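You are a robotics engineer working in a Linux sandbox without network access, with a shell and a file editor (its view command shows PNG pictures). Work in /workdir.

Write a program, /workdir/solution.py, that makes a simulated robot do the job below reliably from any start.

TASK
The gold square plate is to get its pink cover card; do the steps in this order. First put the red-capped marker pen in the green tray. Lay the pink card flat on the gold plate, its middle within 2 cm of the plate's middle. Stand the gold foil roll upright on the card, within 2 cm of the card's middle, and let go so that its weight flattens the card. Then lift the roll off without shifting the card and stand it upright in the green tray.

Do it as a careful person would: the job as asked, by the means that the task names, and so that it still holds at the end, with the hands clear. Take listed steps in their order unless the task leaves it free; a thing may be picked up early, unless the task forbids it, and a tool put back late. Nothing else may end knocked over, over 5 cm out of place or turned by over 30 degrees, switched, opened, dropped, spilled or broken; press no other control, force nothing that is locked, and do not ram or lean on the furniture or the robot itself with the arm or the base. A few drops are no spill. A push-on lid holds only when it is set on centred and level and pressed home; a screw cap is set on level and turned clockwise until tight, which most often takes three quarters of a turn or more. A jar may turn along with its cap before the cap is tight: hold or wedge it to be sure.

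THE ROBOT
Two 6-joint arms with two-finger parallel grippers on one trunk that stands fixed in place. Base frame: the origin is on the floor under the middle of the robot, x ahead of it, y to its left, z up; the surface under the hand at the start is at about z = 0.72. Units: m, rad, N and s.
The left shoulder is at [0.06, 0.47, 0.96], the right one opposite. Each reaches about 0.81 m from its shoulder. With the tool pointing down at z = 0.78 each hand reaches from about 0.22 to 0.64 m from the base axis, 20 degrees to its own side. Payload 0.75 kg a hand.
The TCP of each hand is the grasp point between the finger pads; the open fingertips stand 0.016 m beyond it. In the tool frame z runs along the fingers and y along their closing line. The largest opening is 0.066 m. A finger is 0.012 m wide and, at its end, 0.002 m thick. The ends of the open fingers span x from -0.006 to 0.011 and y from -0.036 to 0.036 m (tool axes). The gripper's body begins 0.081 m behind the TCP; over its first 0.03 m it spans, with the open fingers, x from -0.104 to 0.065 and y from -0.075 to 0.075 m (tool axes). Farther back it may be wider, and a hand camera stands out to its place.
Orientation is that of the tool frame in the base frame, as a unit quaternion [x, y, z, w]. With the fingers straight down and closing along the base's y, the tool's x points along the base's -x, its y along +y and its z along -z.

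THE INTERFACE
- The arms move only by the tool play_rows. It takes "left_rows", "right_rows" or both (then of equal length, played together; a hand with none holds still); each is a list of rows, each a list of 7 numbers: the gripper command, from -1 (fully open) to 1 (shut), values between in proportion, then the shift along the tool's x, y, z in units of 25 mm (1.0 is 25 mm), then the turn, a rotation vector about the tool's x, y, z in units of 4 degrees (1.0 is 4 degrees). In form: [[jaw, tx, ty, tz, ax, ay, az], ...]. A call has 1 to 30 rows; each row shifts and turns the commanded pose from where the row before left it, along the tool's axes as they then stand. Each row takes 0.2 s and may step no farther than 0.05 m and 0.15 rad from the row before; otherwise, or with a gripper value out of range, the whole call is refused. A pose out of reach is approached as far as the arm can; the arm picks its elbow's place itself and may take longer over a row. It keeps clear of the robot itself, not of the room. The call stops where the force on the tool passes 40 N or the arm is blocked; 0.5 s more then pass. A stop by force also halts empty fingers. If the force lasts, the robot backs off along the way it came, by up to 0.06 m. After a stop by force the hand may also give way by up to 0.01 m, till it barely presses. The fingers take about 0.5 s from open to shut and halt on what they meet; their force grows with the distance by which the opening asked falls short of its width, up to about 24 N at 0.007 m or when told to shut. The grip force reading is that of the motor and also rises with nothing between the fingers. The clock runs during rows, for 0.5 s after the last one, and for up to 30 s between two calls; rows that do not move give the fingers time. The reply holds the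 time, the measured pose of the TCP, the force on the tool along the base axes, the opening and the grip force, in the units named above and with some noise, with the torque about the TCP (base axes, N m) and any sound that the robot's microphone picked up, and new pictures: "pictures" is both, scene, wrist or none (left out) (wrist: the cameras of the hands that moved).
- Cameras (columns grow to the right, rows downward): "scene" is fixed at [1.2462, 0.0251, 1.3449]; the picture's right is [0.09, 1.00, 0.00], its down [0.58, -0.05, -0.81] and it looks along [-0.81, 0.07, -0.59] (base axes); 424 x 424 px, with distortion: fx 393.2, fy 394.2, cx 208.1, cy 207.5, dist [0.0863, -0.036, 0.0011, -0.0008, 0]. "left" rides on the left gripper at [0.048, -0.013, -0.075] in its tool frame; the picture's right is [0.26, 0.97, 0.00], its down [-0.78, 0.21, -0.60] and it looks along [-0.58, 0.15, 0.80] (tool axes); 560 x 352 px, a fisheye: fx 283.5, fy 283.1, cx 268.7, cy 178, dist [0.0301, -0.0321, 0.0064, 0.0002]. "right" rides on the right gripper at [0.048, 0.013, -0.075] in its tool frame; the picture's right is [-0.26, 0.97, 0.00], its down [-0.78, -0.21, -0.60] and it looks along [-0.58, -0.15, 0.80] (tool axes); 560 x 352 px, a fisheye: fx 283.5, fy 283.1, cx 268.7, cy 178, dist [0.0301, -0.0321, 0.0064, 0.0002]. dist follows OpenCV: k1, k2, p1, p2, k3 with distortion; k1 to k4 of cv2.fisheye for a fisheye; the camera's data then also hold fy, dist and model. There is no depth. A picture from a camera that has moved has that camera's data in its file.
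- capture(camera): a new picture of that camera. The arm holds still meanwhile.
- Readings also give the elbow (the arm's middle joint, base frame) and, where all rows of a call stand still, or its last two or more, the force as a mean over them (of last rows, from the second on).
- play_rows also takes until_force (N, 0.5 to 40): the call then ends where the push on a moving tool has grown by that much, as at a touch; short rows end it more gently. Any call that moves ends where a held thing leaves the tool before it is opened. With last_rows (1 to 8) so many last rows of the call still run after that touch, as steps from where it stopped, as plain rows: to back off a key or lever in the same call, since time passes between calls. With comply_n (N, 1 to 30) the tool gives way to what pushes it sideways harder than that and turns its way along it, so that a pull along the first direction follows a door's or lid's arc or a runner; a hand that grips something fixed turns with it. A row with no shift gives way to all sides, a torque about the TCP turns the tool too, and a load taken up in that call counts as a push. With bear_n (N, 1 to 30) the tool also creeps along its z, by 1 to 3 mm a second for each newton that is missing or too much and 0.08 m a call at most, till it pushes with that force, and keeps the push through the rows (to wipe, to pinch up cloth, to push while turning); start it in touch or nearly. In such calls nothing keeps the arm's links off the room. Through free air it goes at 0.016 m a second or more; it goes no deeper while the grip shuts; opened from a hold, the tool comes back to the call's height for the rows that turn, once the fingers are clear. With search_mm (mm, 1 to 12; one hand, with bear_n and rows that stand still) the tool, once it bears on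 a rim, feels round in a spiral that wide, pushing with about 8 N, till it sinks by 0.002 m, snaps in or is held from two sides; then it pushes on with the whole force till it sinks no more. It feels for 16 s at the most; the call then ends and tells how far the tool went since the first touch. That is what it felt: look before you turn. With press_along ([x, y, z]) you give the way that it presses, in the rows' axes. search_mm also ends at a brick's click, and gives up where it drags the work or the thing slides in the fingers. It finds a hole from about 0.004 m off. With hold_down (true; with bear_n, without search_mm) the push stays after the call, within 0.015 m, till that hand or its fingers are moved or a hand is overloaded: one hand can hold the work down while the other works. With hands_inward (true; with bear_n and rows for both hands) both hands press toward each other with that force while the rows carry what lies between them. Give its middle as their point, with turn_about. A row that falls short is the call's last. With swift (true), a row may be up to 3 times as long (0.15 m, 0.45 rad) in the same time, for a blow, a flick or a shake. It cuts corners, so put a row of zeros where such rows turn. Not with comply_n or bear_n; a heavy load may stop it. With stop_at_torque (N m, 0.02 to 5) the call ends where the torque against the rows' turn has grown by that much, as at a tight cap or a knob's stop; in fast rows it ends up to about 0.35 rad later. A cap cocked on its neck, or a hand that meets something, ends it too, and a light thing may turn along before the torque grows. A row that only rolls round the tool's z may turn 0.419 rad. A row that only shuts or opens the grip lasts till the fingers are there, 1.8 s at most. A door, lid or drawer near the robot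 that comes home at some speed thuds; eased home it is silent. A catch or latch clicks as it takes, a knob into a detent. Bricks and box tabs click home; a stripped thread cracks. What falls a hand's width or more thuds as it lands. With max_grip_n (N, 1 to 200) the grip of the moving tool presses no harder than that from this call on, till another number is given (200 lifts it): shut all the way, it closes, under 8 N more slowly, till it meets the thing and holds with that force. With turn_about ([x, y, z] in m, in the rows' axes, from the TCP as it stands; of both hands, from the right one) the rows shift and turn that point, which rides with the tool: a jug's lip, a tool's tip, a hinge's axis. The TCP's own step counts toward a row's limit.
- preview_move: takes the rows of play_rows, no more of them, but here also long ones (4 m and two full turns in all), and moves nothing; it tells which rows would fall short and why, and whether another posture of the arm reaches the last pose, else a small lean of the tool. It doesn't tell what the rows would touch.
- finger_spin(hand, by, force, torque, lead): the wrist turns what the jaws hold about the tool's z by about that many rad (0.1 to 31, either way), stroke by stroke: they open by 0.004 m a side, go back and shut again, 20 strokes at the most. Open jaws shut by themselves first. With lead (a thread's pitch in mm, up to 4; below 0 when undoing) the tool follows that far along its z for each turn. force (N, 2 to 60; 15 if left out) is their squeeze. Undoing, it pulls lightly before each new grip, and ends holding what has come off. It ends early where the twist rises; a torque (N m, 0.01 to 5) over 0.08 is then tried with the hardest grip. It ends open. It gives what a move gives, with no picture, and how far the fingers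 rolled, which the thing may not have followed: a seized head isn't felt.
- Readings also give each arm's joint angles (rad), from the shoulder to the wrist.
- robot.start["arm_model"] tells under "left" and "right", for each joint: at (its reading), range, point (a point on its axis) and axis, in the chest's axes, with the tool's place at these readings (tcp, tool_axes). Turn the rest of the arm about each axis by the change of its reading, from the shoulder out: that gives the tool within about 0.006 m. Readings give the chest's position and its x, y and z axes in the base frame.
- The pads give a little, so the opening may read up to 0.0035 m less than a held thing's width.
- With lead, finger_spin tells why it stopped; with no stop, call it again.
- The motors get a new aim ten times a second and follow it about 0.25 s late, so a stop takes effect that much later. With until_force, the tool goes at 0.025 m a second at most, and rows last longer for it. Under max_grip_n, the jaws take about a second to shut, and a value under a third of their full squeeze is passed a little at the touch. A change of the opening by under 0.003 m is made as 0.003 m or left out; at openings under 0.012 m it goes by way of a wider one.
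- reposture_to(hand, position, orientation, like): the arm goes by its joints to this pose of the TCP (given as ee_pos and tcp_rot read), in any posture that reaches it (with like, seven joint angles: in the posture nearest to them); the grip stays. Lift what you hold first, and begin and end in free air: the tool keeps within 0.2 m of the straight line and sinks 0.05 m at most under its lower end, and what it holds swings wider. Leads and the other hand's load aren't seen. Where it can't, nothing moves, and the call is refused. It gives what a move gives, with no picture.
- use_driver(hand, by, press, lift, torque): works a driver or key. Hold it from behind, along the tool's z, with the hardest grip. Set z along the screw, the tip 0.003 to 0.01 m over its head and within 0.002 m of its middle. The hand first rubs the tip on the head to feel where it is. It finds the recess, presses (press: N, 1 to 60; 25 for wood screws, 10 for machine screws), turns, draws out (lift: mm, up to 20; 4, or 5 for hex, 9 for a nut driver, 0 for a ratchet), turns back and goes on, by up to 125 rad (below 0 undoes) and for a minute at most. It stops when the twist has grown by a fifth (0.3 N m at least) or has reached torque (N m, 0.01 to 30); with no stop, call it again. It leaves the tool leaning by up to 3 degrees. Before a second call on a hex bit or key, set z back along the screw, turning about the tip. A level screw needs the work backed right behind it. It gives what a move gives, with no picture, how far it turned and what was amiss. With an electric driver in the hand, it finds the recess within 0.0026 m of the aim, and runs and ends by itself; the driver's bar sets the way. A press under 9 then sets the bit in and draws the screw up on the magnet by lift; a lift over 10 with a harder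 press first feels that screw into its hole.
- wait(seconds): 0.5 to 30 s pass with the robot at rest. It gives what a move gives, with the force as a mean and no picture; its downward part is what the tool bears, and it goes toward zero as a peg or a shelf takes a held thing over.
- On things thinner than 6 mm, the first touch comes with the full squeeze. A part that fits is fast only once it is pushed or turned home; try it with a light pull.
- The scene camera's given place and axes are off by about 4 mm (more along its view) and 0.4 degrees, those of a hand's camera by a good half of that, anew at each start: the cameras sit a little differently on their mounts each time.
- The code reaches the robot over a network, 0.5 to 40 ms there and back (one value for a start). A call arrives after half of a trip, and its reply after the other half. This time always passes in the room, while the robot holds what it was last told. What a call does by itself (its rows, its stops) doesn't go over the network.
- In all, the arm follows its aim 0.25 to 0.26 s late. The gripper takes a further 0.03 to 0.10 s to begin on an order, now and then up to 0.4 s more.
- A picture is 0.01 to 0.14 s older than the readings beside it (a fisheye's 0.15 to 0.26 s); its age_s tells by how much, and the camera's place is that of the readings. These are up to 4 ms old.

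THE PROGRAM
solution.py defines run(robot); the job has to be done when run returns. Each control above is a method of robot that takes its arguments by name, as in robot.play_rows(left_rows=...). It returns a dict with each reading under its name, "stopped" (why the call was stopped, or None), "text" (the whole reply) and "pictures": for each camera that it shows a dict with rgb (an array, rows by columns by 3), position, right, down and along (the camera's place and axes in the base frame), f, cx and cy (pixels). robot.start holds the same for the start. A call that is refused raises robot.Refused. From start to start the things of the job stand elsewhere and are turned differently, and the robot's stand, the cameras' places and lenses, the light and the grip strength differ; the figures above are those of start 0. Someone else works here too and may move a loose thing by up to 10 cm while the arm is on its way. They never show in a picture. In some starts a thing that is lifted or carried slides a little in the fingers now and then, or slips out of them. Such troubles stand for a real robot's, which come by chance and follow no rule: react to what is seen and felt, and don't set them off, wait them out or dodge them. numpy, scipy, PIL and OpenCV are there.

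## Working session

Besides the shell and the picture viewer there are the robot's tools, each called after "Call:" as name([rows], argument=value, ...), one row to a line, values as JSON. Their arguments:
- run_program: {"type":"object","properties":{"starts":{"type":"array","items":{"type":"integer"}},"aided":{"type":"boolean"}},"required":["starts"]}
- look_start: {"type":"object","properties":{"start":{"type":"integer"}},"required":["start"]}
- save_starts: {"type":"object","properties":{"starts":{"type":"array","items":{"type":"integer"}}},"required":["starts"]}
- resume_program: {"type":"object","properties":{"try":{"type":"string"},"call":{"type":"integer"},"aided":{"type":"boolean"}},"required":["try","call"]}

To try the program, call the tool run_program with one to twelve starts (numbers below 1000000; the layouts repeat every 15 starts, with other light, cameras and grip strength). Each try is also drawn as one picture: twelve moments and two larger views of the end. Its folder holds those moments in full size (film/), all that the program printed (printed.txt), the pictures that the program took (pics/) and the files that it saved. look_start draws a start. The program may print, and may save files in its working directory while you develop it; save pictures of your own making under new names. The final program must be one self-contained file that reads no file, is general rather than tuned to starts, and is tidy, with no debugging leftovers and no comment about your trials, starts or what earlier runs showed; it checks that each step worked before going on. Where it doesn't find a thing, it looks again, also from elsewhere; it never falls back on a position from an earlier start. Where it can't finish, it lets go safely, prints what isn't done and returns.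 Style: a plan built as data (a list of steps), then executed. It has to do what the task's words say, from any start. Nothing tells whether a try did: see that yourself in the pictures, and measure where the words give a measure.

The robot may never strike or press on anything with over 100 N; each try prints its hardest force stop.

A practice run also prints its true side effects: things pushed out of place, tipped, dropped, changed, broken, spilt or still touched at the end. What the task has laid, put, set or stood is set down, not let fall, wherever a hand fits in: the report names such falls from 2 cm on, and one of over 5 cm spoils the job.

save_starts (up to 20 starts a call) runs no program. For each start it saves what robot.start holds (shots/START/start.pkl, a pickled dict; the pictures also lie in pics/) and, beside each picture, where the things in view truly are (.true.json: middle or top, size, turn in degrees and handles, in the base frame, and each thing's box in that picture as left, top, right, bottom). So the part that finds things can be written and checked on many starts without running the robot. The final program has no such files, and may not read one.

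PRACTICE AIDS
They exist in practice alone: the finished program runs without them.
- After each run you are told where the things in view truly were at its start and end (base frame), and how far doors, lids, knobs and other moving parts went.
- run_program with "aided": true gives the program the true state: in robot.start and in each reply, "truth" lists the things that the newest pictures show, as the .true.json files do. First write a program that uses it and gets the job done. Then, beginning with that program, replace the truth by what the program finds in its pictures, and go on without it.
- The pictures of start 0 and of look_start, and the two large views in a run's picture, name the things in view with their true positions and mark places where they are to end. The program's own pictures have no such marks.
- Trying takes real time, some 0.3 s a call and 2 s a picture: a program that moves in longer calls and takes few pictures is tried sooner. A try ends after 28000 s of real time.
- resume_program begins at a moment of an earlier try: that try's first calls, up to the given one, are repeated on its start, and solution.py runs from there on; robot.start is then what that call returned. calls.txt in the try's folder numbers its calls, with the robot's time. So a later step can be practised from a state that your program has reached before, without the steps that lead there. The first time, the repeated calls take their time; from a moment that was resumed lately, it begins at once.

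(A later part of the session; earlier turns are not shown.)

```bash
cd /workdir && cat src/e_job.py
```

```text
# ---------------------------------------------------------------- seeing and handling the things

# gripped, inside: the thing's pose in the tool frame as the jaws closed, and as last seen.
Load = namedtuple('Load', 'arm name gripped inside')
ROLL_TOP = TABLE + 2 * SHAPES['roll'].half[2]


class Job:
    """The two arms, the model of the table, and what is in hand."""

    def __init__(self, robot):
        self.robot, self.arms = robot, [Arm(robot, side) for side in ('left', 'right')]
        self.things, self.doubtful, self.load = {}, set(SHAPES), None
        self.footprints, self.busy = np.zeros((0, 3)), None

    def other(self, arm):
        return self.arms[arm is self.arms[0]]

    # ---- looking

    def scene_view(self):
        picture = self.robot.capture(camera='scene')['pictures']['scene']
        return View(picture, picture_pose(picture), [body for arm in self.arms for body in arm.bodies()])

    def hand_view(self, arm):
        picture = self.robot.capture(camera=arm.side)['pictures'][arm.side]
        arm.find_mount(picture)
        return View(picture, arm.pose @ arm.mount, arm.bodies()[:4] + self.other(arm).bodies(), arm.mount)

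    def track(self, name, views):
        """Whether a resting thing shows near where it was or, if it is gone from there, anywhere else."""
        old = self.things.get(name)
        for view in views if old else ():
            pose, share, match = rested(view, name, old, self.things, ROLL_TOP if old.p[2] > ROLL_TOP else None)
            if share > 0.2 and match > 0.65:
                self.things[name] = old if view.mount and pose.near(old, 0.02, deg(15)) else pose
                return True
            share, match = view.evidence(name, self.things)
            if share > 0.4 and match < 0.3:
                self.doubtful.add(name)
        for view in views if name in self.doubtful else ():
            pose = search(view, name, self.things)
            if pose:
                share, match = views[0].evidence(name, {**self.things, name: pose})
                if share < 0.4 or match > 0.2:
                    self.things[name] = pose
                    return True
        return False

    def infer_hidden(self):
        """The name of the thing that the card must be lying on, put under the card unless it is there already."""
        card = self.things['card']
        name = 'roll' if card.p[2] > ROLL_TOP else 'plate'
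        under = name in self.things and gap('card', card, np.r_[self.things[name].p[:2], card.p[2]]) < 0
        if not under and (name == 'roll' or name in self.doubtful):
            self.things[name], under = Pose([*card.p[:2], TABLE + SHAPES[name].half[2]], card.R), True
        return name if under else None

    def look(self, arm=None):
        """Bring the model up to date from the scene camera and, given an arm, from its hand's camera too."""
        hand, doubt = arm.expected() if arm else (None, None)
        views = [self.scene_view()] + ([self.hand_view(arm)] if arm else [])
        held = self.load.name if self.load else None
        if held:
            self.things[held] = self.load.arm.pose @ self.load.gripped
        seen = {name for name in SHAPES if name != held and self.track(name, views)}
        if 'card' in seen and not {'roll', 'plate'} <= seen | {held}:
            seen |= {self.infer_hidden()} - {None}
        self.doubtful -= seen
        if arm:
            slacks = {name: resting_slack(name, pose, 0.006, 3) for name, pose in self.things.items()}
            if held:
                slacks[held] = np.diag(HANDLING[held].slide ** 2)
            poses, left = fit(views, {**self.things, 'hand': hand}, {**slacks, 'hand': doubt}, held)
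            if not arm.correct(poses['hand'], left['hand']):
                raise Trouble(f'the {arm.side} hand does not see the things where they should be')
            self.things.update({name: poses[name] for name in self.things if name in seen or name == held})
            if held:
                self.load = self.load._replace(inside=poses['hand'].inv() @ poses[held])
        return views[0]

    def take_stock(self):
        """Draw the arms back and look; while a thing's place is in doubt, look again from elsewhere."""
        for arm in self.arms:
            self.perch(arm, 0)
        self.busy = clutter(self.look())
        for turn, arm in itertools.product(deg([-35, 0, -65, 35]), self.arms):
            if self.doubtful:
                self.perch(arm, turn)
                self.look(arm)
                self.perch(arm, 0)
        if self.doubtful:
            raise Trouble('not found: ' + ', '.join(self.doubtful))
        points = np.vstack([pose.place(BODY[name]) for name, pose in self.things.items()])
        self.footprints = np.vstack([self.footprints, points[points[:, 2] < TABLE + 0.012]])

    # ---- moving about

    def travel(self, arm, pose, branch):
        goal, things, load = arm.solve(pose, branch), self.things, np.zeros((0, 3))
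        if not np.isfinite(goal).all():
            raise Trouble(f'the {arm.side} arm does not reach that far')
        if self.load:
            things = {name: pose for name, pose in things.items() if name != self.load.name}
            load = self.load.inside.place(SURFACE[self.load.name])
        arm.sweep(choose_path(arm, goal, things, load))

    def perch(self, arm, turn):
        """Draw an arm back above its stand, turned outward by that much, its camera overlooking the table."""
        heading = turn * np.sign(arm.shoulder[1])
        spot = arm.shoulder * [1, 1, 0] + rot_z(heading) @ [0.25, 0, 1.0]
        pose = Pose(spot, pointing(heading, np.pi / 2))
        if not pose.near(arm.pose, 0.05, deg(15)):
            self.travel(arm, pose, 1)
        arm.set_opening(OPEN)

    def relay(self, arm):
        return partial(within_reach_of, self.other(arm), self.footprints, self.busy)

    # ---- taking and setting down

    def carry(self, name, place):
        """Take a thing to its place or, where no arm reaches both, to where the other arm can take it on."""
        for places in ([place, place], [self.relay(arm) for arm in self.arms]):
            routes = [choose_route(arm, name, goal, self.things) for arm, goal in zip(self.arms, places)]
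            if any(routes):
                route = min(filter(None, routes), key=lambda route: route.cost)
                self.pick(name, route)
                return self.put(route.place)
        raise Trouble(f'no way to take the {name} to its place')

    def pick(self, name, route):
        arm, approach = route.arm, route.grip @ Pose([0, 0, -APPROACH])
        self.travel(arm, approach, route.branch)
        try:
            self.grip(name, route)
        except Trouble:
            arm.set_opening(HANDLING[name].opening)
            arm.move(approach)
            raise
        self.doubtful.add(name)
        arm.move(arm.pose.moved(HOVER * UP), step=0.01)
        self.check_load()

    def grip(self, name, route):
        """Close in on a thing by stages, looking before each, and shut the jaws on it."""
        arm, hold = route.arm, self.things[name].inv() @ route.grip
        for distance, within in ((APPROACH, 0.008), (0.045, 0.003), (0.0, 0.002), (0.0, 0.002)):
            self.look(arm)
            grip = self.things[name] @ hold
            if name in self.doubtful or not grip.near(route.grip, 0.02, deg(12)):
                raise Trouble(f'the {name} is no longer where it was')
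            pose = grip @ Pose([0, 0, -distance])
            if not pose.near(arm.pose, within, deg(4)):
                arm.move(pose, step=0.01, within=within, opening=HANDLING[name].opening)
        inside = seated(name, arm.pose.inv() @ self.things[name])
        arm.set_opening(0.0, rows=3)
        if not holds(arm, name):
            raise Trouble(f'the fingers did not get hold of the {name}')
        self.load = Load(arm, name, inside, inside)

    def check_load(self):
        if not holds(self.load.arm, self.load.name):
            raise Trouble(f'the {self.load.name} has slipped out')
        self.look(self.load.arm)

    def aim_release(self, place, inertia):
        """The hand's pose at which the load rests on its place."""
        arm, name, _, inside = self.load
        targets = HANDLING[name].attitudes(*place(self.things, name, arm), things=self.things)
        release, _ = choose_release(arm, arm.branch, arm.q, name, inside, targets, self.things, inertia=inertia)
        if release is None:
            raise Trouble(f'the {name} cannot be set down there as it is held')
        return release

    def put(self, place):
        """Carry the load to just over its place, aim again from there, and set it down."""
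        arm, release = self.load.arm, self.aim_release(place, 0.25)
        for _ in range(5):
            self.travel(arm, release.moved(HOVER * UP), arm.branch)
            self.check_load()
            release = self.aim_release(place, 4.0)
            if release.moved(HOVER * UP).near(arm.pose, 0.015, deg(10)):
                return self.set_down(release)
        raise Trouble(f'the place for the {self.load.name} does not stay put')

    def set_down(self, release):
        """Lower the load till it is borne, open as far as the fingertips stay clear, and draw the hand back."""
        arm, name, _, inside = self.load
        arm.move(release.moved(0.015 * UP), step=0.008, within=0.002)
        arm.touch_down(release, HANDLING[name].feel)
        pose = arm.pose @ inside
        floor = support(name, pose.p, self.things) + 0.004
        openings = np.linspace(min(arm.width + 0.012, OPEN), HANDLING[name].opening, 20)
        clear = [opening for opening in openings if arm.pose.place(finger_points(opening))[:, 2].min() > floor]
        self.things[name], self.load = Pose(pose.p, rot_z(0 if name == 'roll' else pose.yaw)), None
        arm.set_opening(max(clear, default=openings[0]), rows=4)
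        arm.move(backed_off(name, arm.pose, 0.065), step=0.008)
        self.look(arm)

    def unload(self, place):
        """After trouble, set down what is still in hand: on its place, on empty table, or else right below."""
        for goal in (place, 'table', 'below'):
            if self.load and not holds(self.load.arm, self.load.name):
                self.load = None
            if not self.load:
                return
            arm, name, _, inside = self.load
            try:
                if goal == 'below':
                    pose = arm.pose @ inside
                    self.set_down(arm.pose.moved((support(name, pose.p, self.things) - span(name, pose)[0]) * UP))
                else:
                    self.put(self.relay(arm) if goal == 'table' else goal)
            except Trouble as trouble:
                print(trouble)


def holds(arm, name):
    least, most = HANDLING[name].widths
    return arm.opening == 0 and least < arm.width < most


# ---------------------------------------------------------------- the plan

def is_in_tray(name, things):
    ends = things[name].place(np.outer([-1, 1], SHAPES[name].half * np.eye(3)[AXIS[name]]))
    return in_tray(things, ends).all() and (name != 'roll' or upright(things[name]))


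def is_centred_on(bearer, name, things):
    pose, below = things[name], things[bearer]
    return apart(pose.p, below.p) < 0.013 and abs(span(name, pose)[0] - span(bearer, below)[1]) < 0.005 and upright(pose)


# lasts: whether the step's result has to hold to the end.
Step = namedtuple('Step', 'words thing place is_done lasts')
PLAN = [
    Step('put the marker pen in the tray', 'pen', inside_tray, is_in_tray, True),
    Step('lay the card on the plate', 'card', partial(on_middle_of, 'plate'), partial(is_centred_on, 'plate'), True),
    Step('stand the roll on the card', 'roll', partial(on_middle_of, 'card'), partial(is_centred_on, 'card'), False),
    Step('stand the roll in the tray', 'roll', inside_tray, is_in_tray, True),
]
ATTEMPTS = 16


def first_undone(reached, things):
    """The number of the step to do next; a lasting result that no longer holds takes the job back to its step."""
    for number, step in enumerate(PLAN):
        if (step.lasts or number >= reached) and not step.is_done(step.thing, things):
            return number
    return len(PLAN)


def run(robot):
    job, reached = Job(robot), 0
    for _ in range(ATTEMPTS):
        try:
            job.take_stock()
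            reached = first_undone(reached, job.things)
            if reached == len(PLAN):
                return print('The job is done.')
            print('Next:', PLAN[reached].words)
            job.carry(PLAN[reached].thing, PLAN[reached].place)
        except Trouble as trouble:
            print(trouble)
            job.unload(PLAN[reached].place)
    print('Not done:', '; '.join(step.words for step in PLAN[reached:]))
```

```bash
cd /workdir && cat dev/tail.py dev/replay.py dev/ov.py dev/build.py dev/t_scene.py dev/labels.py; ls runs runs/008_start0 | head -50
```

```text
# ================================================================ development only
import pickle as _pickle, time as _time, traceback as _traceback
np.set_printoptions(linewidth=220, suppress=True, precision=1)
_N = {'tray': 'tray', 'card': 'lot card', 'roll': 'foil roll', 'plate': 'blanking plate', 'pen': 'marker pen'}
_LOG, _T, _STATE = [], {}, {'clock': 0.0}


class _Spy:
    def __init__(self, robot):
        self.r, self.start, self.Refused = robot, robot.start, robot.Refused

    def __getattr__(self, name):
        def call(**kw):
            reply = getattr(self.r, name)(**kw)
            _LOG.append(dict(name=name, kw=kw, reply=reply))
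            _STATE['clock'] = reply.get('clock', _STATE['clock'])
            for t in reply.get('truth') or []:
                _T[t['name']] = t
            if len(_LOG) > 420:
                raise RuntimeError('too many calls')
            if reply['stopped']:
                print('   STOP', len(_LOG), reply['stopped'])
            return reply
        return call


def _wrap(cls, name, after):
    inner = getattr(cls, name)

    def outer(self, *a, **k):
        before = _time.process_time()
        try:
            return inner(self, *a, **k)
        finally:
            after(self, _time.process_time() - before, *a, **k)
    setattr(cls, name, outer)


def _say(text):
    print(f"  {len(_LOG):3d} {_STATE['clock']:5.1f} {text}")


def _looked(job, dt, arm=None):
    _LOG[-1]['model'] = dict(things={n: (p.p, p.R) for n, p in job.things.items()}, doubtful=set(job.doubtful), load=job.load and (job.load.name, job.load.gripped.p, job.load.gripped.R),
                             arms={a.side: dict(q=a.q.copy(), error=a.error.copy(), pose=(a.pose.p, a.pose.R), mount=(a.mount.p, a.mount.R), width=a.width, doubt=a.doubt.copy()) for a in job.arms})
    out = ''
    for n, p in job.things.items():
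        mark = '!' if n in job.doubtful else ''
        out += f' {n}{mark}' + (f"{((p.p - _T[_N[n]]['centre']) * 1000).round().astype(int).tolist()}".replace(' ', '') if _N[n] in _T else f'{(p.p * 1000).round().astype(int).tolist()}'.replace(' ', ''))
    if arm:
        e = arm.pose.offset(arm.chain(arm.q)[2])
        out += f' | {arm.side} off {e[:3] * 1000} {np.degrees(e[3:])} loc {arm.error[8:11] * 1000}'
    if job.load:
        e = job.load.inside.offset(job.load.gripped); n = job.load.name
        out += f' | slid {e[:3] * 1000} {np.degrees(e[3:])}' + (f" tilt {_T[_N[n]]['tilt']}" if _N[n] in _T else '')
    _say(f'look {dt:.1f}s' + out)


def _moved(arm, dt, pose, **k):
    if k == dict(free=False):
        return _say(f'  sink {pose.p[2] * 1000:.0f} err {(arm.pose.p - pose.p) * 1000}')
    e = arm.pose.offset(pose)
    _say(f'move {arm.side} to {(pose.p * 1000).round()} err {e[:3] * 1000} {np.degrees(e[3:])} w {arm.width * 1000:.1f}/{arm.squeeze} play {(arm.play[:, 1:3] * 1000).round().ravel()}')


def _travelled(job, dt, arm, pose, branch):
    e = arm.pose.offset(pose)
    _say(f'travel {dt:.1f}s {arm.side} to {(pose.p * 1000).round()} dip {np.degrees(np.arcsin(-pose.R[2, 2])):.0f} err {e[:3] * 1000} {np.degrees(e[3:])} q {arm.q.round(2).tolist()} w {arm.width * 1000:.1f}')


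_wrap(Job, 'look', _looked)
_wrap(Arm, 'move', _moved)
_wrap(Job, 'travel', _travelled)
_wrap(Arm, 'set_opening', lambda arm, dt, opening, rows=1: opening != OPEN and _say(f'jaw {opening * 1000:.0f} -> {arm.width * 1000:.1f}/{arm.squeeze}'))
_run = run


def run(robot):
    for t in robot.start.get('truth') or []:
        _T[t['name']] = t
    try:
        _run(_Spy(robot))
    except Exception:
        print(_traceback.format_exc())
    finally:
        _pickle.dump(dict(start=robot.start, log=_LOG), open('log.pkl', 'wb'))
"""replay.py RUN [idx...] : run today's perception on a logged try; errors against the truth. Draws the given looks."""
exec(open('/workdir/dev/ov.py').read().split("if __name__")[0])
import time
N={'tray':'tray','card':'lot card','roll':'foil roll','plate':'blanking plate','pen':'marker pen'}
def replay(run,show=(),verbose=True):
    D=load(run); L=D['log']; pics={}; views=[]
    rb=types.SimpleNamespace(start=D['start'],capture=lambda camera:dict(pictures={camera:pics[camera]}))
    job=Job(rb); A={a.side:a for a in job.arms}; T={t['name']:t for t in D['start'].get('truth') or []}; tiles=[]; shut={'left':False,'right':False}; rows=[]
    for name in ('scene_view','hand_view'):
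        def spy(*a,f=getattr(job,name)):
            v=f(*a); views.append((v,pics[a[0].side if a else 'scene'])); return v
        setattr(job,name,spy)
    for i,l in enumerate(L,1):
        r=l['reply']; T.update({t['name']:t for t in r.get('truth') or []}); pics.update(r.get('pictures') or {})
        for side,a in A.items():
            if side+'_rows' in l['kw']:
                now=l['kw'][side+'_rows'][-1][0]>0.999
                if now and not shut[side]:
                    m=next((k['model'] for k in L[i:] if 'model' in k),{}); n=m.get('load') and m['load'][0]
                    if n:
                        inside=seated(n,a.pose.inv()@job.things[n]); job.load=Load(a,n,inside,inside); job.doubtful.add(n)
                if shut[side] and not now and job.load:
                    p=a.pose@job.load.inside; n=job.load.name; job.things[n]=Pose(p.p,rot_z(0 if n=='roll' else p.yaw)); job.load=None
                shut[side]=now
            if side+'_width' in r and (side+'_rows' in l['kw'] or l['kw'].get('hand')==side): a.read(r)
        if 'model' not in l: continue
        if not l['model'].get('load'): job.load=None
        arm=A.get(l['kw']['camera']); views.clear(); t0=time.time(); note=''
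        try: job.look(arm)
        except Trouble as e: note=' TROUBLE '+str(e)
        out=f'{i:3d} {time.time()-t0:.1f}s'; errs={n:(p.p-T[N[n]]['centre'])*1000 for n,p in job.things.items() if N[n] in T}
        if i<6 or not rows: base=dict(errs); mid=np.median(list(errs.values()),0)*[1,1,0] if errs else 0
        worst=0
        for n,e in errs.items():
            e=e-mid; out+=f" {n}{'!' if n in job.doubtful else ''}{e.round().astype(int).tolist()}".replace(', ',','); worst=max(worst,norm(e))
        if arm:
            e=arm.pose.offset(arm.chain(arm.q)[2]); out+=f' | {arm.side[0]} {e[:3]*1000} {np.degrees(e[3:])} loc {arm.error[8:11]*1000}'
        if job.load:
            e=job.load.inside.offset(job.load.gripped); n=job.load.name; out+=f" | slid {e[:3]*1000} {np.degrees(e[3:])} tilt {np.degrees(np.arccos(abs(job.things[n].R[2,2]))):.0f}/{T.get(N[n],{}).get('tilt')}"
        flag=worst>9 or note or job.doubtful-{job.load and job.load.name} or (job.load and (norm(e[:3])>0.005 or norm(e[3:])>deg(5)))
        rows.append(out)
        if verbose or flag: print(out+note)
        if i in show: tiles.append(tile([(setattr(v,'camera',arm.pose@v.mount) if v.mount else None,(v,p))[1] for v,p in views],job.things,str(i),bool(os.environ.get('L'))))
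    if tiles: sheet(tiles,per=2 if len(tiles)>1 else 1)
if __name__=='__main__':
    if sys.argv[1]=='-q':
        for run in sys.argv[2:]: print('==',run); replay(os.path.basename(run.rstrip('/')),verbose=False)
    else: replay(sys.argv[1],[int(a) for a in sys.argv[2:]],not sys.argv[2:])
"""ov.py RUN idx... : model outlines over the pictures of the looks that ended at these calls. L=1 shows labels."""
import sys, pickle, glob, os, types
exec(''.join(open(f).read() for f in sorted(glob.glob('/workdir/src/[a-z]_*.py'))))
from PIL import Image
np.set_printoptions(linewidth=200, suppress=True, precision=1)
PAL=np.array([[0,0,0],[255,100,200],[255,200,0],[0,200,0],[255,0,0],[255,255,255]],np.uint8)
def load(run):
    run=glob.glob(f'/workdir/runs/{run}*')[0]
    return pickle.load(open(run+'/log.pkl','rb'))
def rebuild(D,i):
    """views, things, arms at look i"""
    L=D['log']; m=L[i-1]['model']; rb=types.SimpleNamespace(start=D['start'])
    arms=[Arm(rb,'left'),Arm(rb,'right')]
    for a in arms:
        d=m['arms'][a.side]; a.q,a.error,a.width,a.mount,a.doubt=d['q'],d['error'],d['width'],Pose(*d['mount']),d['doubt']; a.checked_at=a.pose
    things={n:Pose(*p) for n,p in m['things'].items()}
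    cam=L[i-1]['kw']['camera']; j=i if cam=='scene' else i-1
    pic=L[j-1]['reply']['pictures']['scene']
    views=[(View(pic,picture_pose(pic),[b for a in arms for b in a.bodies()]),pic)]; arm=None
    if cam!='scene':
        arm=arms[cam=='right']; pic=L[i-1]['reply']['pictures'][cam]
        views.append((View(pic,arm.pose@arm.mount,arm.bodies()[:4]+arms[cam=='left'].bodies(),arm.mount),pic))
    return views,things,arms,arm
def draw(v,pic,things,labels=False,k=1):
    im=(255*(pic['rgb']/255)**0.7).astype(np.uint8)
    if labels: im=np.where(v.labels[...,None]>0,PAL[v.labels],im//2)
    im=cv2.resize(im,None,fx=k,fy=k,interpolation=cv2.INTER_CUBIC if not labels else cv2.INTER_NEAREST)
    for c in cv2.findContours(v.hidden.astype(np.uint8),cv2.RETR_LIST,cv2.CHAIN_APPROX_NONE)[0]: cv2.polylines(im,[(c*k+(k-1)/2).astype(np.int32)],True,(0,0,255),1)
    cam=v.seen_from(things)
    for n in things:
        if n not in SHAPES: continue
        for c,b in SHAPES[n].parts:
            cs=silhouette(cam.local(things[n].place(b))); e=np.linspace(cs,np.roll(cs,-1,0),8,endpoint=False,axis=1).reshape(-1,3)
            if (unit(e)[:,2]>0.3).any(): cv2.polylines(im,[np.round((v.lens.pixels(e)*k+(k-1)/2)*8).astype(np.int32)],True,(0,255,255),1,cv2.LINE_AA,3)
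    return im
def tile(views,things,tag,labels=False):
    t=np.zeros((352,560+352,3),np.uint8); v,pic=views[0]
    im=draw(v,pic,things,labels,2); uv=v.lens.pixels(v.camera.local(np.array([p.p for n,p in things.items() if n in SHAPES])))*2
    c=(uv.min(0)+uv.max(0))/2; h=int(min(424,max(176,np.ptp(uv,axis=0).max()/2+90))); c=np.clip(c,h,848-h).astype(int)
    t[:,560:]=cv2.resize(im[c[1]-h:c[1]+h,c[0]-h:c[0]+h],(352,352),interpolation=cv2.INTER_AREA)
    if len(views)>1: t[:,:560]=draw(*views[1],things,labels)
    cv2.putText(t,tag,(5,20),0,0.7,(255,255,0),2); return t
def sheet(tiles,out='/workdir/pics/ov.png',per=2):
    while len(tiles)%per: tiles.append(tiles[0]*0)
    Image.fromarray(np.vstack([np.hstack(tiles[i:i+per]) for i in range(0,len(tiles),per)])).save(out)
if __name__=='__main__':
    D=load(sys.argv[1]); tiles=[]
    for i in map(int,sys.argv[2:]):
        views,things,arms,arm=rebuild(D,i)
        print(i,' | '.join(' '.join(f'{n}:{a:.2f}/{b:.2f}' for n in things for a,b in [v.evidence(n,things)] if a>0) for v,_ in views))
        tiles.append(tile(views,things,str(i),bool(os.environ.get('L'))))
    sheet(tiles,per=2 if len(tiles)>1 else 1)
import sys, glob
s=''.join(open(f).read().rstrip('\n')+'\n\n\n' for f in sorted(glob.glob('/workdir/src/[a-z]_*.py'))).rstrip('\n')+'\n'
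if len(sys.argv)>1:
    s+=open('/workdir/dev/tail.py').read()
    for extra in sys.argv[2:]: s+='\n'+extra+'\n'
open('/workdir/solution.py','w').write(s); compile(s,'solution.py','exec'); print(s.count('\n'),'lines')
import sys, pickle, json, time
exec(open('src/a_geometry.py').read()+open('src/b_vision.py').read())
np.set_printoptions(linewidth=200, suppress=True, precision=1)
N={'tray':'tray','card':'lot card','roll':'foil roll','plate':'blanking plate','pen':'marker pen'}
for s in range(int(sys.argv[1]),int(sys.argv[2])):
    st=pickle.load(open(f'shots/{s}/start.pkl','rb')); pic=st['pictures']['scene']
    T={t['name']:t for t in json.load(open(f'shots/{s}/pics/000_scene.true.json'))['things']}
    t0=time.time(); v=View(pic,picture_pose(pic),[]); things={}; out=''
    for n in ('tray','card','plate','pen','roll'):
        p=search(v,n,things)
        if p is None: out+=f' | {n} NONE'; continue
        things[n]=p
    errs={n:(p.p-T[N[n]]['centre'])*1000 for n,p in things.items()}
    m=np.median([e for e in errs.values()],0)
    for n,p in things.items():
        per={'tray':180,'card':180,'plate':90,'pen':360,'roll':1e-9}[n]
        sh,ma=v.evidence(n,things); e=errs[n]-m
        out+=f" | {n} {e[0]:4.1f} {e[1]:4.1f} {e[2]:2.0f} {(np.degrees(p.yaw)-T[N[n]]['yaw']+per/2)%per-per/2:3.0f}d {sh:.2f} {ma:.2f}"
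    print(s,f'{time.time()-t0:.1f}s',m[:2],out)
import sys, pickle, json
exec(open('src/a_geometry.py').read()+open('src/b_vision.py').read())
from PIL import Image
PAL=np.array([[60,60,60],[255,120,200],[230,190,40],[30,200,90],[255,30,30],[255,255,255]],np.uint8)
tiles=[]
for s in map(int,sys.argv[3:]):
    st=pickle.load(open(f'shots/{s}/start.pkl','rb')); pic=st['pictures']['scene']
    T={t['name']:t for t in json.load(open(f'shots/{s}/pics/000_scene.true.json'))['things']}
    v=View(pic,picture_pose(pic),[])
    t=T[sys.argv[2]]
    c=v.lens.pixels(v.camera.local(np.array([t['centre']])))[0]
    x,y=int(np.clip(c[0]-75,0,424-150)),int(np.clip(c[1]-50,0,424-100))
    a=cv2.resize(pic['rgb'][y:y+100,x:x+150],None,fx=3,fy=3,interpolation=cv2.INTER_NEAREST)
    l=cv2.resize(PAL[v.labels][y:y+100,x:x+150],None,fx=3,fy=3,interpolation=cv2.INTER_NEAREST)
    u=np.round(c).astype(int); print(s, cv2.cvtColor(v.rgb,cv2.COLOR_RGB2HSV)[u[1]+3,u[0]+3], pic['rgb'][u[1]+3,u[0]+3])
    cv2.putText(a,str(s),(5,20),0,0.7,(255,255,0),2)
    tiles.append(np.hstack([a,l]))
Image.fromarray(np.vstack([np.hstack(tiles[i:i+2]) for i in range(0,len(tiles),2)])).save(sys.argv[1])
runs:
002_start0
005_start0
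006_start1
007_start1
008_start0
008_start1

runs/008_start0:
calls.txt
film
film.png
log.pkl
pics
printed.txt
solution.py
```

```bash
cd /workdir && python3 dev/replay.py 008_start0 | cut -c1-230 | head -70
```

```text
  3 0.5s tray[1,1,1] card[-2,0,0] roll[-2,0,1] plate[0,0,1] pen[4,-1,0]
  7 0.2s tray[0,0,1] card[-1,-1,0] roll[-2,0,0] plate[1,2,1] pen[2,-2,0] | r [11.2 -1.1 -5.8] [-2.3 -0.4  1.8] loc [ 0.9  0.3 -0.3]
 10 0.2s tray[1,-1,1] card[-2,1,0] roll[-1,0,0] plate[1,3,1] pen[3,-2,0] | r [11.5 -1.1 -5.8] [-2.3 -0.4  1.7] loc [ 0.9  0.2 -0.3]
 14 0.2s tray[1,0,1] card[-2,-1,0] roll[-2,0,0] plate[1,3,1] pen[3,-1,0] | r [11.5 -2.2 -6.3] [-2.4 -0.4  1.7] loc [ 0.8 -0.1 -0.3]
 18 0.2s tray[1,1,1] card[-6,25,0] roll[2,-4,0] plate[0,0,1] pen[5,-2,0] | r [12.5 -2.9 -7.1] [-2.2  0.2  1. ] loc [ 1.2 -0.4 -0.6]
 22 0.2s tray[0,-1,1] card[-2,0,0] roll[1,-2,1] plate[2,3,1] pen![3,-2,0] | r [11.5 -2.4 -6.2] [-2.3 -0.3  1.4] loc [ 0.6 -0.1 -0. ] | slid [ 3.1 -0.5  0.7] [-0.5  0.3 -0.4] tilt 1/1
 25 0.2s tray[0,1,1] card[-2,0,0] roll[-2,0,1] plate[-1,1,1] pen![3,0,-2] | r [ 8.5  1.3 -1.6] [-2.1  0.2  0.8] loc [-0.9  1.9  2. ] | slid [-0.1  0.2  3.7] [-2.  -2.4 -3.4] tilt 3/4
 28 0.2s tray[1,1,1] card[-2,0,0] roll[-2,0,1] plate[0,1,1] pen![1,0,-1] | r [ 8.3  1.1 -2.7] [-2.1  0.3  1. ] loc [-0.6  1.3  1.4] | slid [1.  0.5 1.9] [-2.2 -3.5 -3.9] tilt 1/4
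 38 0.2s tray[0,1,1] card[-2,0,0] roll[-2,0,1] plate[-1,1,1] pen[4,0,0] | r [ 7.2  1.9 -1. ] [-2.1 -0.2  1.1] loc [-1.5  1.8  2.5]
 41 0.1s tray[0,1,1] card[-2,0,0] roll[-2,0,1] plate[0,0,1] pen[1,0,0]
 48 0.3s tray[1,1,1] card[-1,3,0] roll[-3,-6,1] plate[0,0,1] pen[1,0,0] | l [-0.9 15.5 13. ] [-3.1 -0.6  2. ] loc [-0.2  0.2  0.4]
 51 0.2s tray[1,1,1] card[-1,-3,0] roll[-2,0,1] plate[0,0,1] pen[1,0,0] | l [ 3.7 15.6  8.9] [-3.   0.4  2.3] loc [ 0.2  0.4 -0.4]
 57 0.2s tray[1,1,1] card[-1,-2,0] roll[-2,1,1] plate[0,0,1] pen[1,0,0] | l [ 4.7 16.2  8.1] [-2.8  0.6  2.3] loc [ 0.2  0.4 -0.6]
 62 0.2s tray[1,1,1] card[-2,0,0] roll[-3,1,1] plate[0,0,1] pen[1,0,0] | l [ 6.6 15.2  8.5] [-2.9  0.9  2.2] loc [ 0.7 -0.1 -0.2]
 67 0.2s tray[0,1,1] card![-1,0,1] roll[-1,0,1] plate[0,0,1] pen[1,0,0] | l [ 5.7 15.2 10.7] [-2.9  0.9  2.1] loc [ 0.4 -0.1  0.9] | slid [-2.4  0.1  2.5] [-0.2 -0.9 -0.5] tilt 11/11
 70 0.2s tray[-8,-7,1] card![-1,1,-1] roll[0,-1,1] plate[-2,4,1] pen[2,-1,0] | l [10.  16.1  5.5] [-2.4  1.7  3.1] loc [ 0.5  1.2 -0.4] | slid [ 0.6 -0.6  2.1] [ 0.3  0.3 -0.7] tilt 26/26
 79 0.2s tray[-7,1,1] card[0,1,0] roll[-2,2,1] plate[0,2,1] pen[5,1,0] | l [10.7 13.1  4.5] [-2.3  1.8  3.5] loc [ 0.6 -0.8 -1.1]
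 84 0.1s tray[1,1,1] card[-1,1,0] roll[0,-1,1] plate[0,2,1] pen[1,0,0]
 87 0.2s tray[1,1,1] card[-1,1,0] roll[-1,1,1] plate[0,1,1] pen[1,0,0] | l [2.3 8.4 3.6] [-3.1  0.   3.4] loc [ 0.2 -1.1  2.1]
 89 0.2s tray[1,1,1] card[-1,1,0] roll[-1,0,1] plate[1,1,1] pen[1,0,0] | l [2.5 7.9 3.8] [-3.1  0.   3.3] loc [ 0.3 -1.4  2.2]
 92 0.2s tray[1,2,1] card[-1,1,0] roll[-1,0,1] plate[1,1,1] pen[1,0,0] | l [2.8 8.2 3.8] [-3.   0.1  3.4] loc [ 0.4 -1.4  2. ]
 95 0.3s tray[1,1,1] card[-1,1,0] roll[-1,0,1] plate[1,1,1] pen[1,0,0] | l [3.  8.5 2.5] [-3.1  0.   3.4] loc [ 0.3 -1.4  0.7]
101 0.2s tray[0,1,1] card[-1,1,0] roll![-2,0,-1] plate[1,1,1] pen[1,0,0] | l [3.  8.2 2.2] [-3.   0.   3.3] loc [ 0.4 -1.3  0.6] | slid [-0.1  0.5 -1.1] [-0.4 -1.7  0.2] tilt 1/1
104 0.2s tray[0,1,1] card[-1,1,0] roll![1,1,-6] plate[1,1,1] pen[1,-1,0] | l [ 6.5  8.9 -0.2] [-3.   1.3  3.3] loc [ 0.4  0.6 -2.4] | slid [-0.3  0.7  1.9] [ -1.3 -11.6   0.4] tilt 10/2
107 0.2s tray[-1,-1,1] card[1,4,0] roll![0,2,-1] plate[0,1,1] pen[1,0,0] | l [6.4 7.3 1.3] [-2.6  1.5  4. ] loc [ 0.4  1.1 -0.6] | slid [-0.1  0.5 -1.7] [-0.4 -1.3  0.2] tilt 10/11
110 0.2s tray[1,2,1] card[1,2,0] roll![-1,1,-2] plate[-1,1,1] pen[1,0,0] | l [6.6 8.6 0.8] [-2.8  1.7  3.5] loc [-0.1  0.9 -0.9] | slid [ 0.   0.4 -1.4] [-0.5 -1.4  0.3] tilt 0/1
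120 0.4s tray[-2,1,1] card[0,6,0] roll[-1,3,0] plate[-2,4,1] pen[5,-1,0] | l [ 4.5 10.5  2.4] [-2.7  2.1  3.9] loc [-1.2  2.2  0.5]
122 0.1s tray[1,2,1] card[0,1,0] roll[1,2,1] plate[-2,4,1] pen[1,0,0]
125 0.3s tray[1,2,1] card[0,4,0] roll[-4,3,0] plate[-2,3,1] pen[3,-1,0] | l [ 5.4 10.5  4.5] [-2.6  2.4  3.9] loc [-0.8  2.   1.4]
128 0.1s tray[1,1,1] card[0,1,0] roll[1,2,1] plate[-2,3,1] pen[1,0,0]
132 0.3s tray[1,1,1] card[1,1,0] roll[-1,1,0] plate[0,2,1] pen[1,0,0] | l [7.9 8.5 8.1] [-1.3  2.1  3.8] loc [0.2 1.1 1.6]
134 0.3s tray[1,1,1] card[1,1,0] roll[-2,1,0] plate[0,2,1] pen[2,0,0] | l [7.9 8.8 8.4] [-1.3  2.1  3.8] loc [0.2 1.3 1.8]
137 0.3s tray[-2,0,1] card[1,2,0] roll[-2,2,1] plate[1,2,1] pen[2,-1,0] | l [ 8.  10.   8.1] [-1.2  2.   4.3] loc [-0.4  2.2  1.6]
140 0.3s tray[15,-14,1] card[24,-10,0] roll[-3,2,1] plate[3,-2,1] pen[1,2,0] | l [ 5.8 10.8  9.5] [-2.6  0.9  4.1] loc [-2.7  2.9  2.7]
144 0.2s tray[1,0,1] card[15,3,0] roll![-5,3,-5] plate[-1,1,1] pen[1,0,0] | l [ 5.3 10.7  6.4] [-2.   1.4  4.2] loc [-2.9  2.9 -0.1] | slid [ 0.8  0.6 -0.3] [-0.1 -1.8 -0.1] tilt 1/2
147 0.2s tray[0,2,1] card[15,3,0] roll![2,2,-1] plate[-1,1,1] pen[1,-1,0] | l [ 7.  11.4  5.8] [-2.6  1.2  3.6] loc [0.6 0.6 0.9] | slid [-1.4  0.9 -0.3] [ 1.   4.2 -1.2] tilt 7/2
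162 0.3s tray[-4,-3,1] card[21,2,0] roll[0,4,0] plate[-1,1,1] pen[2,-1,0] | l [ 6.9 14.9  7.1] [-2.4  1.1  4.1] loc [-0.3  1.5  2.3]
164 0.1s tray[0,1,1] card[21,2,0] roll[1,1,0] plate[-1,1,1] pen[1,0,0]
165 0.1s tray[0,1,1] card[21,2,0] roll[2,1,0] plate[-1,1,1] pen[1,0,0]
166 0.1s tray[1,1,1] card[21,2,0] roll[1,1,0] plate[-1,1,1] pen[1,0,0]
167 0.1s tray[1,1,1] card[21,2,0] roll[2,1,0] plate[-1,1,1] pen[1,0,0]
```

```bash
cd /workdir && python3 dev/replay.py 008_start1 | cut -c1-230 | head -70
```

```text
  3 0.5s tray[0,-6,1] card[0,2,0] roll[1,0,1] plate[-1,0,1] pen[-1,-2,0]
  7 0.2s tray[0,-6,1] card[1,3,0] roll[1,0,0] plate[-1,-2,1] pen[-1,-1,0] | r [-6.3  8.9 -4.6] [-1.9 -1.4  2.8] loc [-0.2  0.9 -0.3]
 11 0.2s tray[1,-6,1] card[1,3,0] roll[1,0,0] plate[-1,-2,1] pen[0,-1,0] | r [-7.4 10.4 -4.8] [-2.2 -1.3  3. ] loc [-0.3  1.  -0.4]
 15 0.1s tray[0,-6,1] card[0,2,0] roll[1,1,1] plate[-1,0,1] pen[-1,-1,0]
 18 0.3s tray[0,-5,1] card[1,2,0] roll[-1,0,0] plate[-2,-1,1] pen[-1,-1,0] | l [-0.9 12.7  3. ] [ 3.2 -2.8  2.7] loc [-0.2  0.8  0.1]
 21 0.2s tray[0,-6,1] card[0,2,0] roll[0,0,0] plate[-2,0,1] pen[-1,-1,0] | l [-1.4 13.2  3.1] [ 3.6 -2.7  2.7] loc [-0.2  0.8  0.4]
 26 0.2s tray[1,-6,1] card[0,2,0] roll[1,0,0] plate[-1,-1,1] pen[0,-1,0] | l [-0.6 14.2  0.4] [ 3.5 -2.6  2.3] loc [ 0.2  1.  -0.9]
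 29 0.2s tray[0,-6,1] card[0,2,0] roll[0,0,0] plate[-1,0,1] pen[1,0,0] | l [ 0.4 14.5  1.1] [ 3.4 -2.8  2. ] loc [ 0.6  1.  -0.4]
 33 0.2s tray[0,-6,1] card[0,2,0] roll[1,1,1] plate[0,0,1] pen![1,-1,0] | l [ 0.2 14.4  0.5] [ 3.4 -2.7  2.1] loc [ 0.4  0.8 -0.8] | slid [0.1 0.7 1.3] [ 0.8  6.6 -2.9] tilt 6/18
 37 0.2s tray[0,-6,1] card[0,2,0] roll[1,0,1] plate[-1,0,1] pen![-2,-7,0] | l [-3.7  9.3 -5.3] [1.  0.4 2.4] loc [-0.1 -1.1 -0.5] | slid [-1.9  1.   2.8] [ 0.4 -2.8 -1.2] tilt 15/33
 40 0.2s tray[1,-6,1] card[0,2,0] roll[1,0,1] plate[-1,0,1] pen![-2,-8,1] | l [-3.1  7.6 -3.6] [0.5 0.2 2.3] loc [-0.  -1.7 -0.1] | slid [-1.2  0.6  1.8] [ 0.6 -2.3 -1. ] tilt 1/20
 50 0.2s tray[-1,-6,1] card[0,2,0] roll[1,0,1] plate[-1,0,1] pen[-2,-7,0] | l [-3.1  7.5 -4.8] [0.7 0.1 2. ] loc [-0.1 -1.4 -1.1]
 54 0.1s tray[0,-5,1] card[0,2,0] roll[1,1,1] plate[-1,0,1] pen[-3,-8,0]
 60 0.3s tray[0,-6,1] card[2,0,0] roll[1,0,0] plate[-1,0,1] pen[-3,-8,0] | l [-4.3  0.3 -7.4] [-2.8  2.5 -1.9] loc [ 0.3  2.1 -0.6]
 63 0.2s tray[0,-5,1] card[2,1,0] roll[0,0,0] plate[-1,0,1] pen[-3,-8,0] | l [-4.3  1.  -6.6] [-2.8  2.4 -1.9] loc [ 0.4  2.4 -0.1]
 67 0.2s tray[1,-5,1] card[4,1,0] roll[1,0,0] plate[0,0,1] pen[-3,-7,0] | l [ -5.2   1.1 -10.3] [-2.6  3.  -1.9] loc [-0.3  2.5 -2.9]
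 72 0.2s tray[0,-5,1] card[1,1,0] roll[0,1,0] plate[-1,0,1] pen[-3,-8,0] | l [-3.4  1.2 -7.9] [-2.5  2.8 -2. ] loc [ 0.8  2.4 -0.6]
 78 0.2s tray[0,-6,1] card![2,0,0] roll[2,0,0] plate[-1,0,1] pen[-3,-7,0] | l [-3.8  1.1 -5.9] [-2.4  2.6 -1.9] loc [0.5 2.  1. ] | slid [ 0.1 -1.5  2.8] [ 0.6 -0.6  0.2] tilt 5/5
 81 0.2s tray[1,-6,1] card![-1,0,0] roll[2,-1,1] plate[-1,-2,1] pen[-3,-8,0] | l [-6.2  5.2 -5.4] [-0.9  3.3 -0.5] loc [0.4 0.9 1.3] | slid [ 0.7 -0.4 -0.4] [-0.7 -0.4  0.1] tilt 27/26
 90 0.3s tray[0,-6,1] card[0,0,0] roll[2,-1,1] plate[-1,-1,1] pen[-3,-8,0] | l [-7.2  5.8 -6.5] [-1.   3.4 -0.5] loc [-0.3  1.3 -0.2]
 94 0.1s tray[0,-5,1] card[-2,1,0] roll[2,-1,1] plate[-1,-1,1] pen[-3,-7,0]
 97 0.2s tray[0,-6,1] card[-1,-1,0] roll[0,0,0] plate[0,0,1] pen[-3,-8,0] | l [-5.9 10.7 -0.5] [1.3 2.2 1.3] loc [0.8 0.8 4.2]
 99 0.2s tray[0,-5,1] card[-1,-1,0] roll[1,0,0] plate[-1,1,1] pen[-3,-8,0] | l [-5.9 10.8  0. ] [1.4 2.2 1.3] loc [0.8 0.8 4.6]
102 0.3s tray[0,-6,1] card[-1,-1,0] roll[1,0,1] plate[0,1,1] pen[-3,-8,0] | l [-6.6 10.6 -0.7] [1.3 2.3 1.2] loc [0.5 0.9 3.8]
105 0.3s tray[0,-6,1] card[-1,-1,0] roll[1,0,1] plate[0,0,1] pen[-3,-8,0] | l [-6.6 11.  -0.9] [1.4 2.2 1. ] loc [0.7 1.2 3.6]
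109 0.2s tray[0,-6,1] card[-1,-1,0] roll![0,1,0] plate[-1,1,1] pen[-3,-8,0] | l [-6.8 11.2 -2.5] [1.7 2.  1.1] loc [0.4 0.8 2.1] | slid [ 0.6  0.  -0.7] [ 0. -0.  0.] tilt 2/2
112 0.2s tray[-2,-5,1] card[-1,-1,0] roll![0,-1,-2] plate[-1,1,1] pen[-3,-7,0] | l [-6.5 12.  -1.7] [2.2 2.1 0.9] loc [0.4 0.2 1.4] | slid [ 0.5 -0.2  0. ] [ 0.9 -3.7 -0.4] tilt 4/1
124 0.3s tray[-2,-6,1] card[1,0,0] roll[-1,0,0] plate[-1,1,1] pen[-2,-8,0] | l [-5.9 13.7  1. ] [2.4 2.1 1.7] loc [0.4 1.2 3.9]
127 0.1s tray[0,-6,1] card[1,0,0] roll[-1,1,0] plate[-1,1,1] pen[-3,-7,0]
131 0.3s tray[-2,-5,1] card[1,0,0] roll[-1,1,0] plate[-1,1,1] pen[-3,-7,0] | l [-7.5 12.9  0.1] [2.5 3.3 0.8] loc [0.6 1.2 3.4]
133 0.4s tray[-2,-6,1] card[1,0,0] roll[-1,1,0] plate[-1,1,1] pen[-3,-7,0] | l [-7.7 13.2  0.1] [2.4 3.2 0.8] loc [0.5 1.4 3.4]
137 0.3s tray[-2,-5,1] card[1,0,0] roll[-1,1,0] plate[-1,1,1] pen[-3,-8,0] | l [-8.1 12.3  1.2] [2.1 2.9 0.6] loc [0.3 0.8 4.1]
140 0.4s tray[0,-6,1] card[1,0,0] roll[-1,0,0] plate[-1,1,1] pen[-3,-8,0] | l [-8.8 13.3  0.1] [2.2 2.7 0.3] loc [-0.1  2.   2.9]
144 0.2s tray[0,-6,1] card[1,0,0] roll![-2,1,-1] plate[-1,1,1] pen[-3,-7,0] | l [-8.7 13.1 -0.6] [2.3 2.7 0.2] loc [-0.1  1.5  2.3] | slid [ 0.3  0.  -0.9] [ 0.3 -1.2 -0.3] tilt 2/1
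148 0.2s tray[-1,-4,1] card[-2,1,0] roll![2,-6,-2] plate[0,0,1] pen[-3,-8,0] | l [-6.5  9.9 -7. ] [1.3 1.4 1.1] loc [ 0.2 -0.4 -2. ] | slid [-2.3  0.   1.2] [ 0.3  0.5 -0.3] tilt 2/2
151 0.2s tray[1,-4,1] card[-2,1,0] roll![2,-6,0] plate[-1,0,1] pen[-3,-8,0] | l [-6.3  9.4 -6.8] [1.2 1.7 1. ] loc [ 0.6 -0.7 -1.7] | slid [-4.  -0.1  0.2] [ 0.9 -3.7 -0.8] tilt 4/1
163 0.8s tray[-1,-7,1] card[-2,1,0] roll![2,-11,9] plate[-1,0,1] pen[-2,-6,0] | l [-6.9  6.7 -5.1] [1.  1.9 1. ] loc [-0.1 -2.3 -0.7]
165 0.5s tray[0,-6,1] card[-2,1,0] roll![2,-11,9] plate[-1,0,1] pen[-3,-8,0]
168 0.9s tray[-1,-5,1] card[0,-1,0] roll![2,-11,9] plate[0,-2,1] pen[-3,-8,0] | l [-1.2 16.   0.8] [2.6 0.2 3.3] loc [-0.   0.9 -0.7]
172 0.7s tray[1,-4,1] card[-2,1,0] roll![2,-11,9] plate[0,-1,1] pen[0,-7,0] | r [-5.9  0.9  5.1] [-2.3  0.8  2.5] loc [-1.6 -2.1  1.9]
175 0.7s tray[0,-6,1] card[-9,11,0] roll![2,-11,9] plate[14,-30,1] pen[-3,-8,0] | l [-6.7 18.5 -1.2] [3.7 2.  3.3] loc [-1.4  2.7 -2.7]
177 1.1s tray[4,-10,1] card[-2,1,0] roll![2,-11,9] plate[14,-29,1] pen[4,-10,0] | r [-6.6  4.6  3.2] [-1.9  1.8  1.5] loc [ 0.3 -0.3  0.2]
180 1.2s tray[0,-8,1] card[2,-4,0] roll![2,-11,9] plate[5,-7,1] pen[0,-10,0] | l [ 1.4 14.1  1.2] [ 2.3 -1.4  3. ] loc [-0.3  0.5 -0.2]
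184 0.9s tray[-5,-4,1] card[-1,0,0] roll![2,-11,9] plate[4,-8,1] pen[-2,-6,0] | r [-2.9  4.5  2.4] [-2.3 -0.3  2.7] loc [-1.   0.1 -0.4]
188 0.7s tray[0,-6,1] card[-1,0,0] roll![2,-11,9] plate[2,-3,1] pen[-3,-8,0] | l [-8.9 13.7  1.5] [1.1 2.3 3. ] loc [-0.  0. -0.]
192 1.0s tray[0,-6,1] card[-2,1,0] roll![2,-11,9] plate[1,-2,1] pen[-3,-8,0] | r [-8.3  6.9  2.5] [-0.3  2.2  2.4] loc [-0.  0. -0.]
194 0.4s tray[0,-6,1] card[-2,1,0] roll![2,-11,9] plate[1,-2,1] pen[-2,-8,0]
197 0.8s tray[-1,-5,1] card[0,-1,0] roll![2,-11,9] plate[0,-2,1] pen[-3,-7,0] | l [-1.1 16.6  0.7] [2.7 0.  3.3] loc [ 0.   0.8 -0.6]
201 0.8s tray[2,-4,1] card[-2,1,0] roll![2,-11,9] plate[0,-1,1] pen[0,-8,0] | r [-7.3  0.6  6.2] [-2.5  0.6  2.3] loc [-1.8 -1.9  1.6]
204 0.6s tray[0,-6,1] card[-10,13,0] roll![2,-11,9] plate[15,-30,1] pen[-3,-8,0] | l [-6.7 19.  -1.4] [3.8 2.  3.3] loc [-1.1  2.7 -2.7]
206 1.1s tray[-2,-9,1] card[-2,1,0] roll![2,-11,9] plate[16,-29,1] pen[-2,-7,0] | r [-8.4  4.   3.8] [-2.   1.7  2.4] loc [-0.1  0.1  0.1]
209 0.9s tray[-1,-7,1] card[2,-3,0] roll![2,-11,9] plate[6,-7,1] pen[0,-10,0] | l [ 1.1 14.2  0.7] [ 2.3 -1.4  2.8] loc [-0.7  0.1 -0.4]
213 0.8s tray[-4,-4,1] card[0,1,0] roll![2,-11,9] plate[10,-18,1] pen[0,-7,0] | r [-7.3  1.7  8.4] [-2.9 -0.7  2.7] loc [-3.2 -1.6  2.2]
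217 0.6s tray[0,-6,1] card[0,-2,0] roll![2,-11,9] plate[5,-7,1] pen[-3,-8,0] | l [-8.8 13.6  1.8] [0.9 2.2 3.1] loc [ 0.3 -0.2  0.5]
221 0.8s tray[0,-6,1] card[-2,1,0] roll![2,-11,9] plate[4,-5,1] pen[-3,-8,0] | r [-11.2   4.3   5.8] [-0.3  2.4  2.5] loc [-0.1 -0.   0.1]
223 0.4s tray[0,-6,1] card[-2,1,0] roll![2,-11,9] plate[4,-5,1] pen[-3,-8,0]
226 0.9s tray[0,-5,1] card[0,-1,0] roll![2,-11,9] plate[0,-2,1] pen[-3,-8,0] | l [-0.8 16.8  0.1] [2.7 0.1 3.3] loc [ 0.3  0.5 -0.9]
230 0.4s tray[2,-4,1] card[-2,1,0] roll[-6,-8,9] plate[0,-1,1] pen[-1,-7,0] | r [-8.7 -0.5  9.6] [-2.4  0.9  2.3] loc [-1.7 -1.9  2. ]
```

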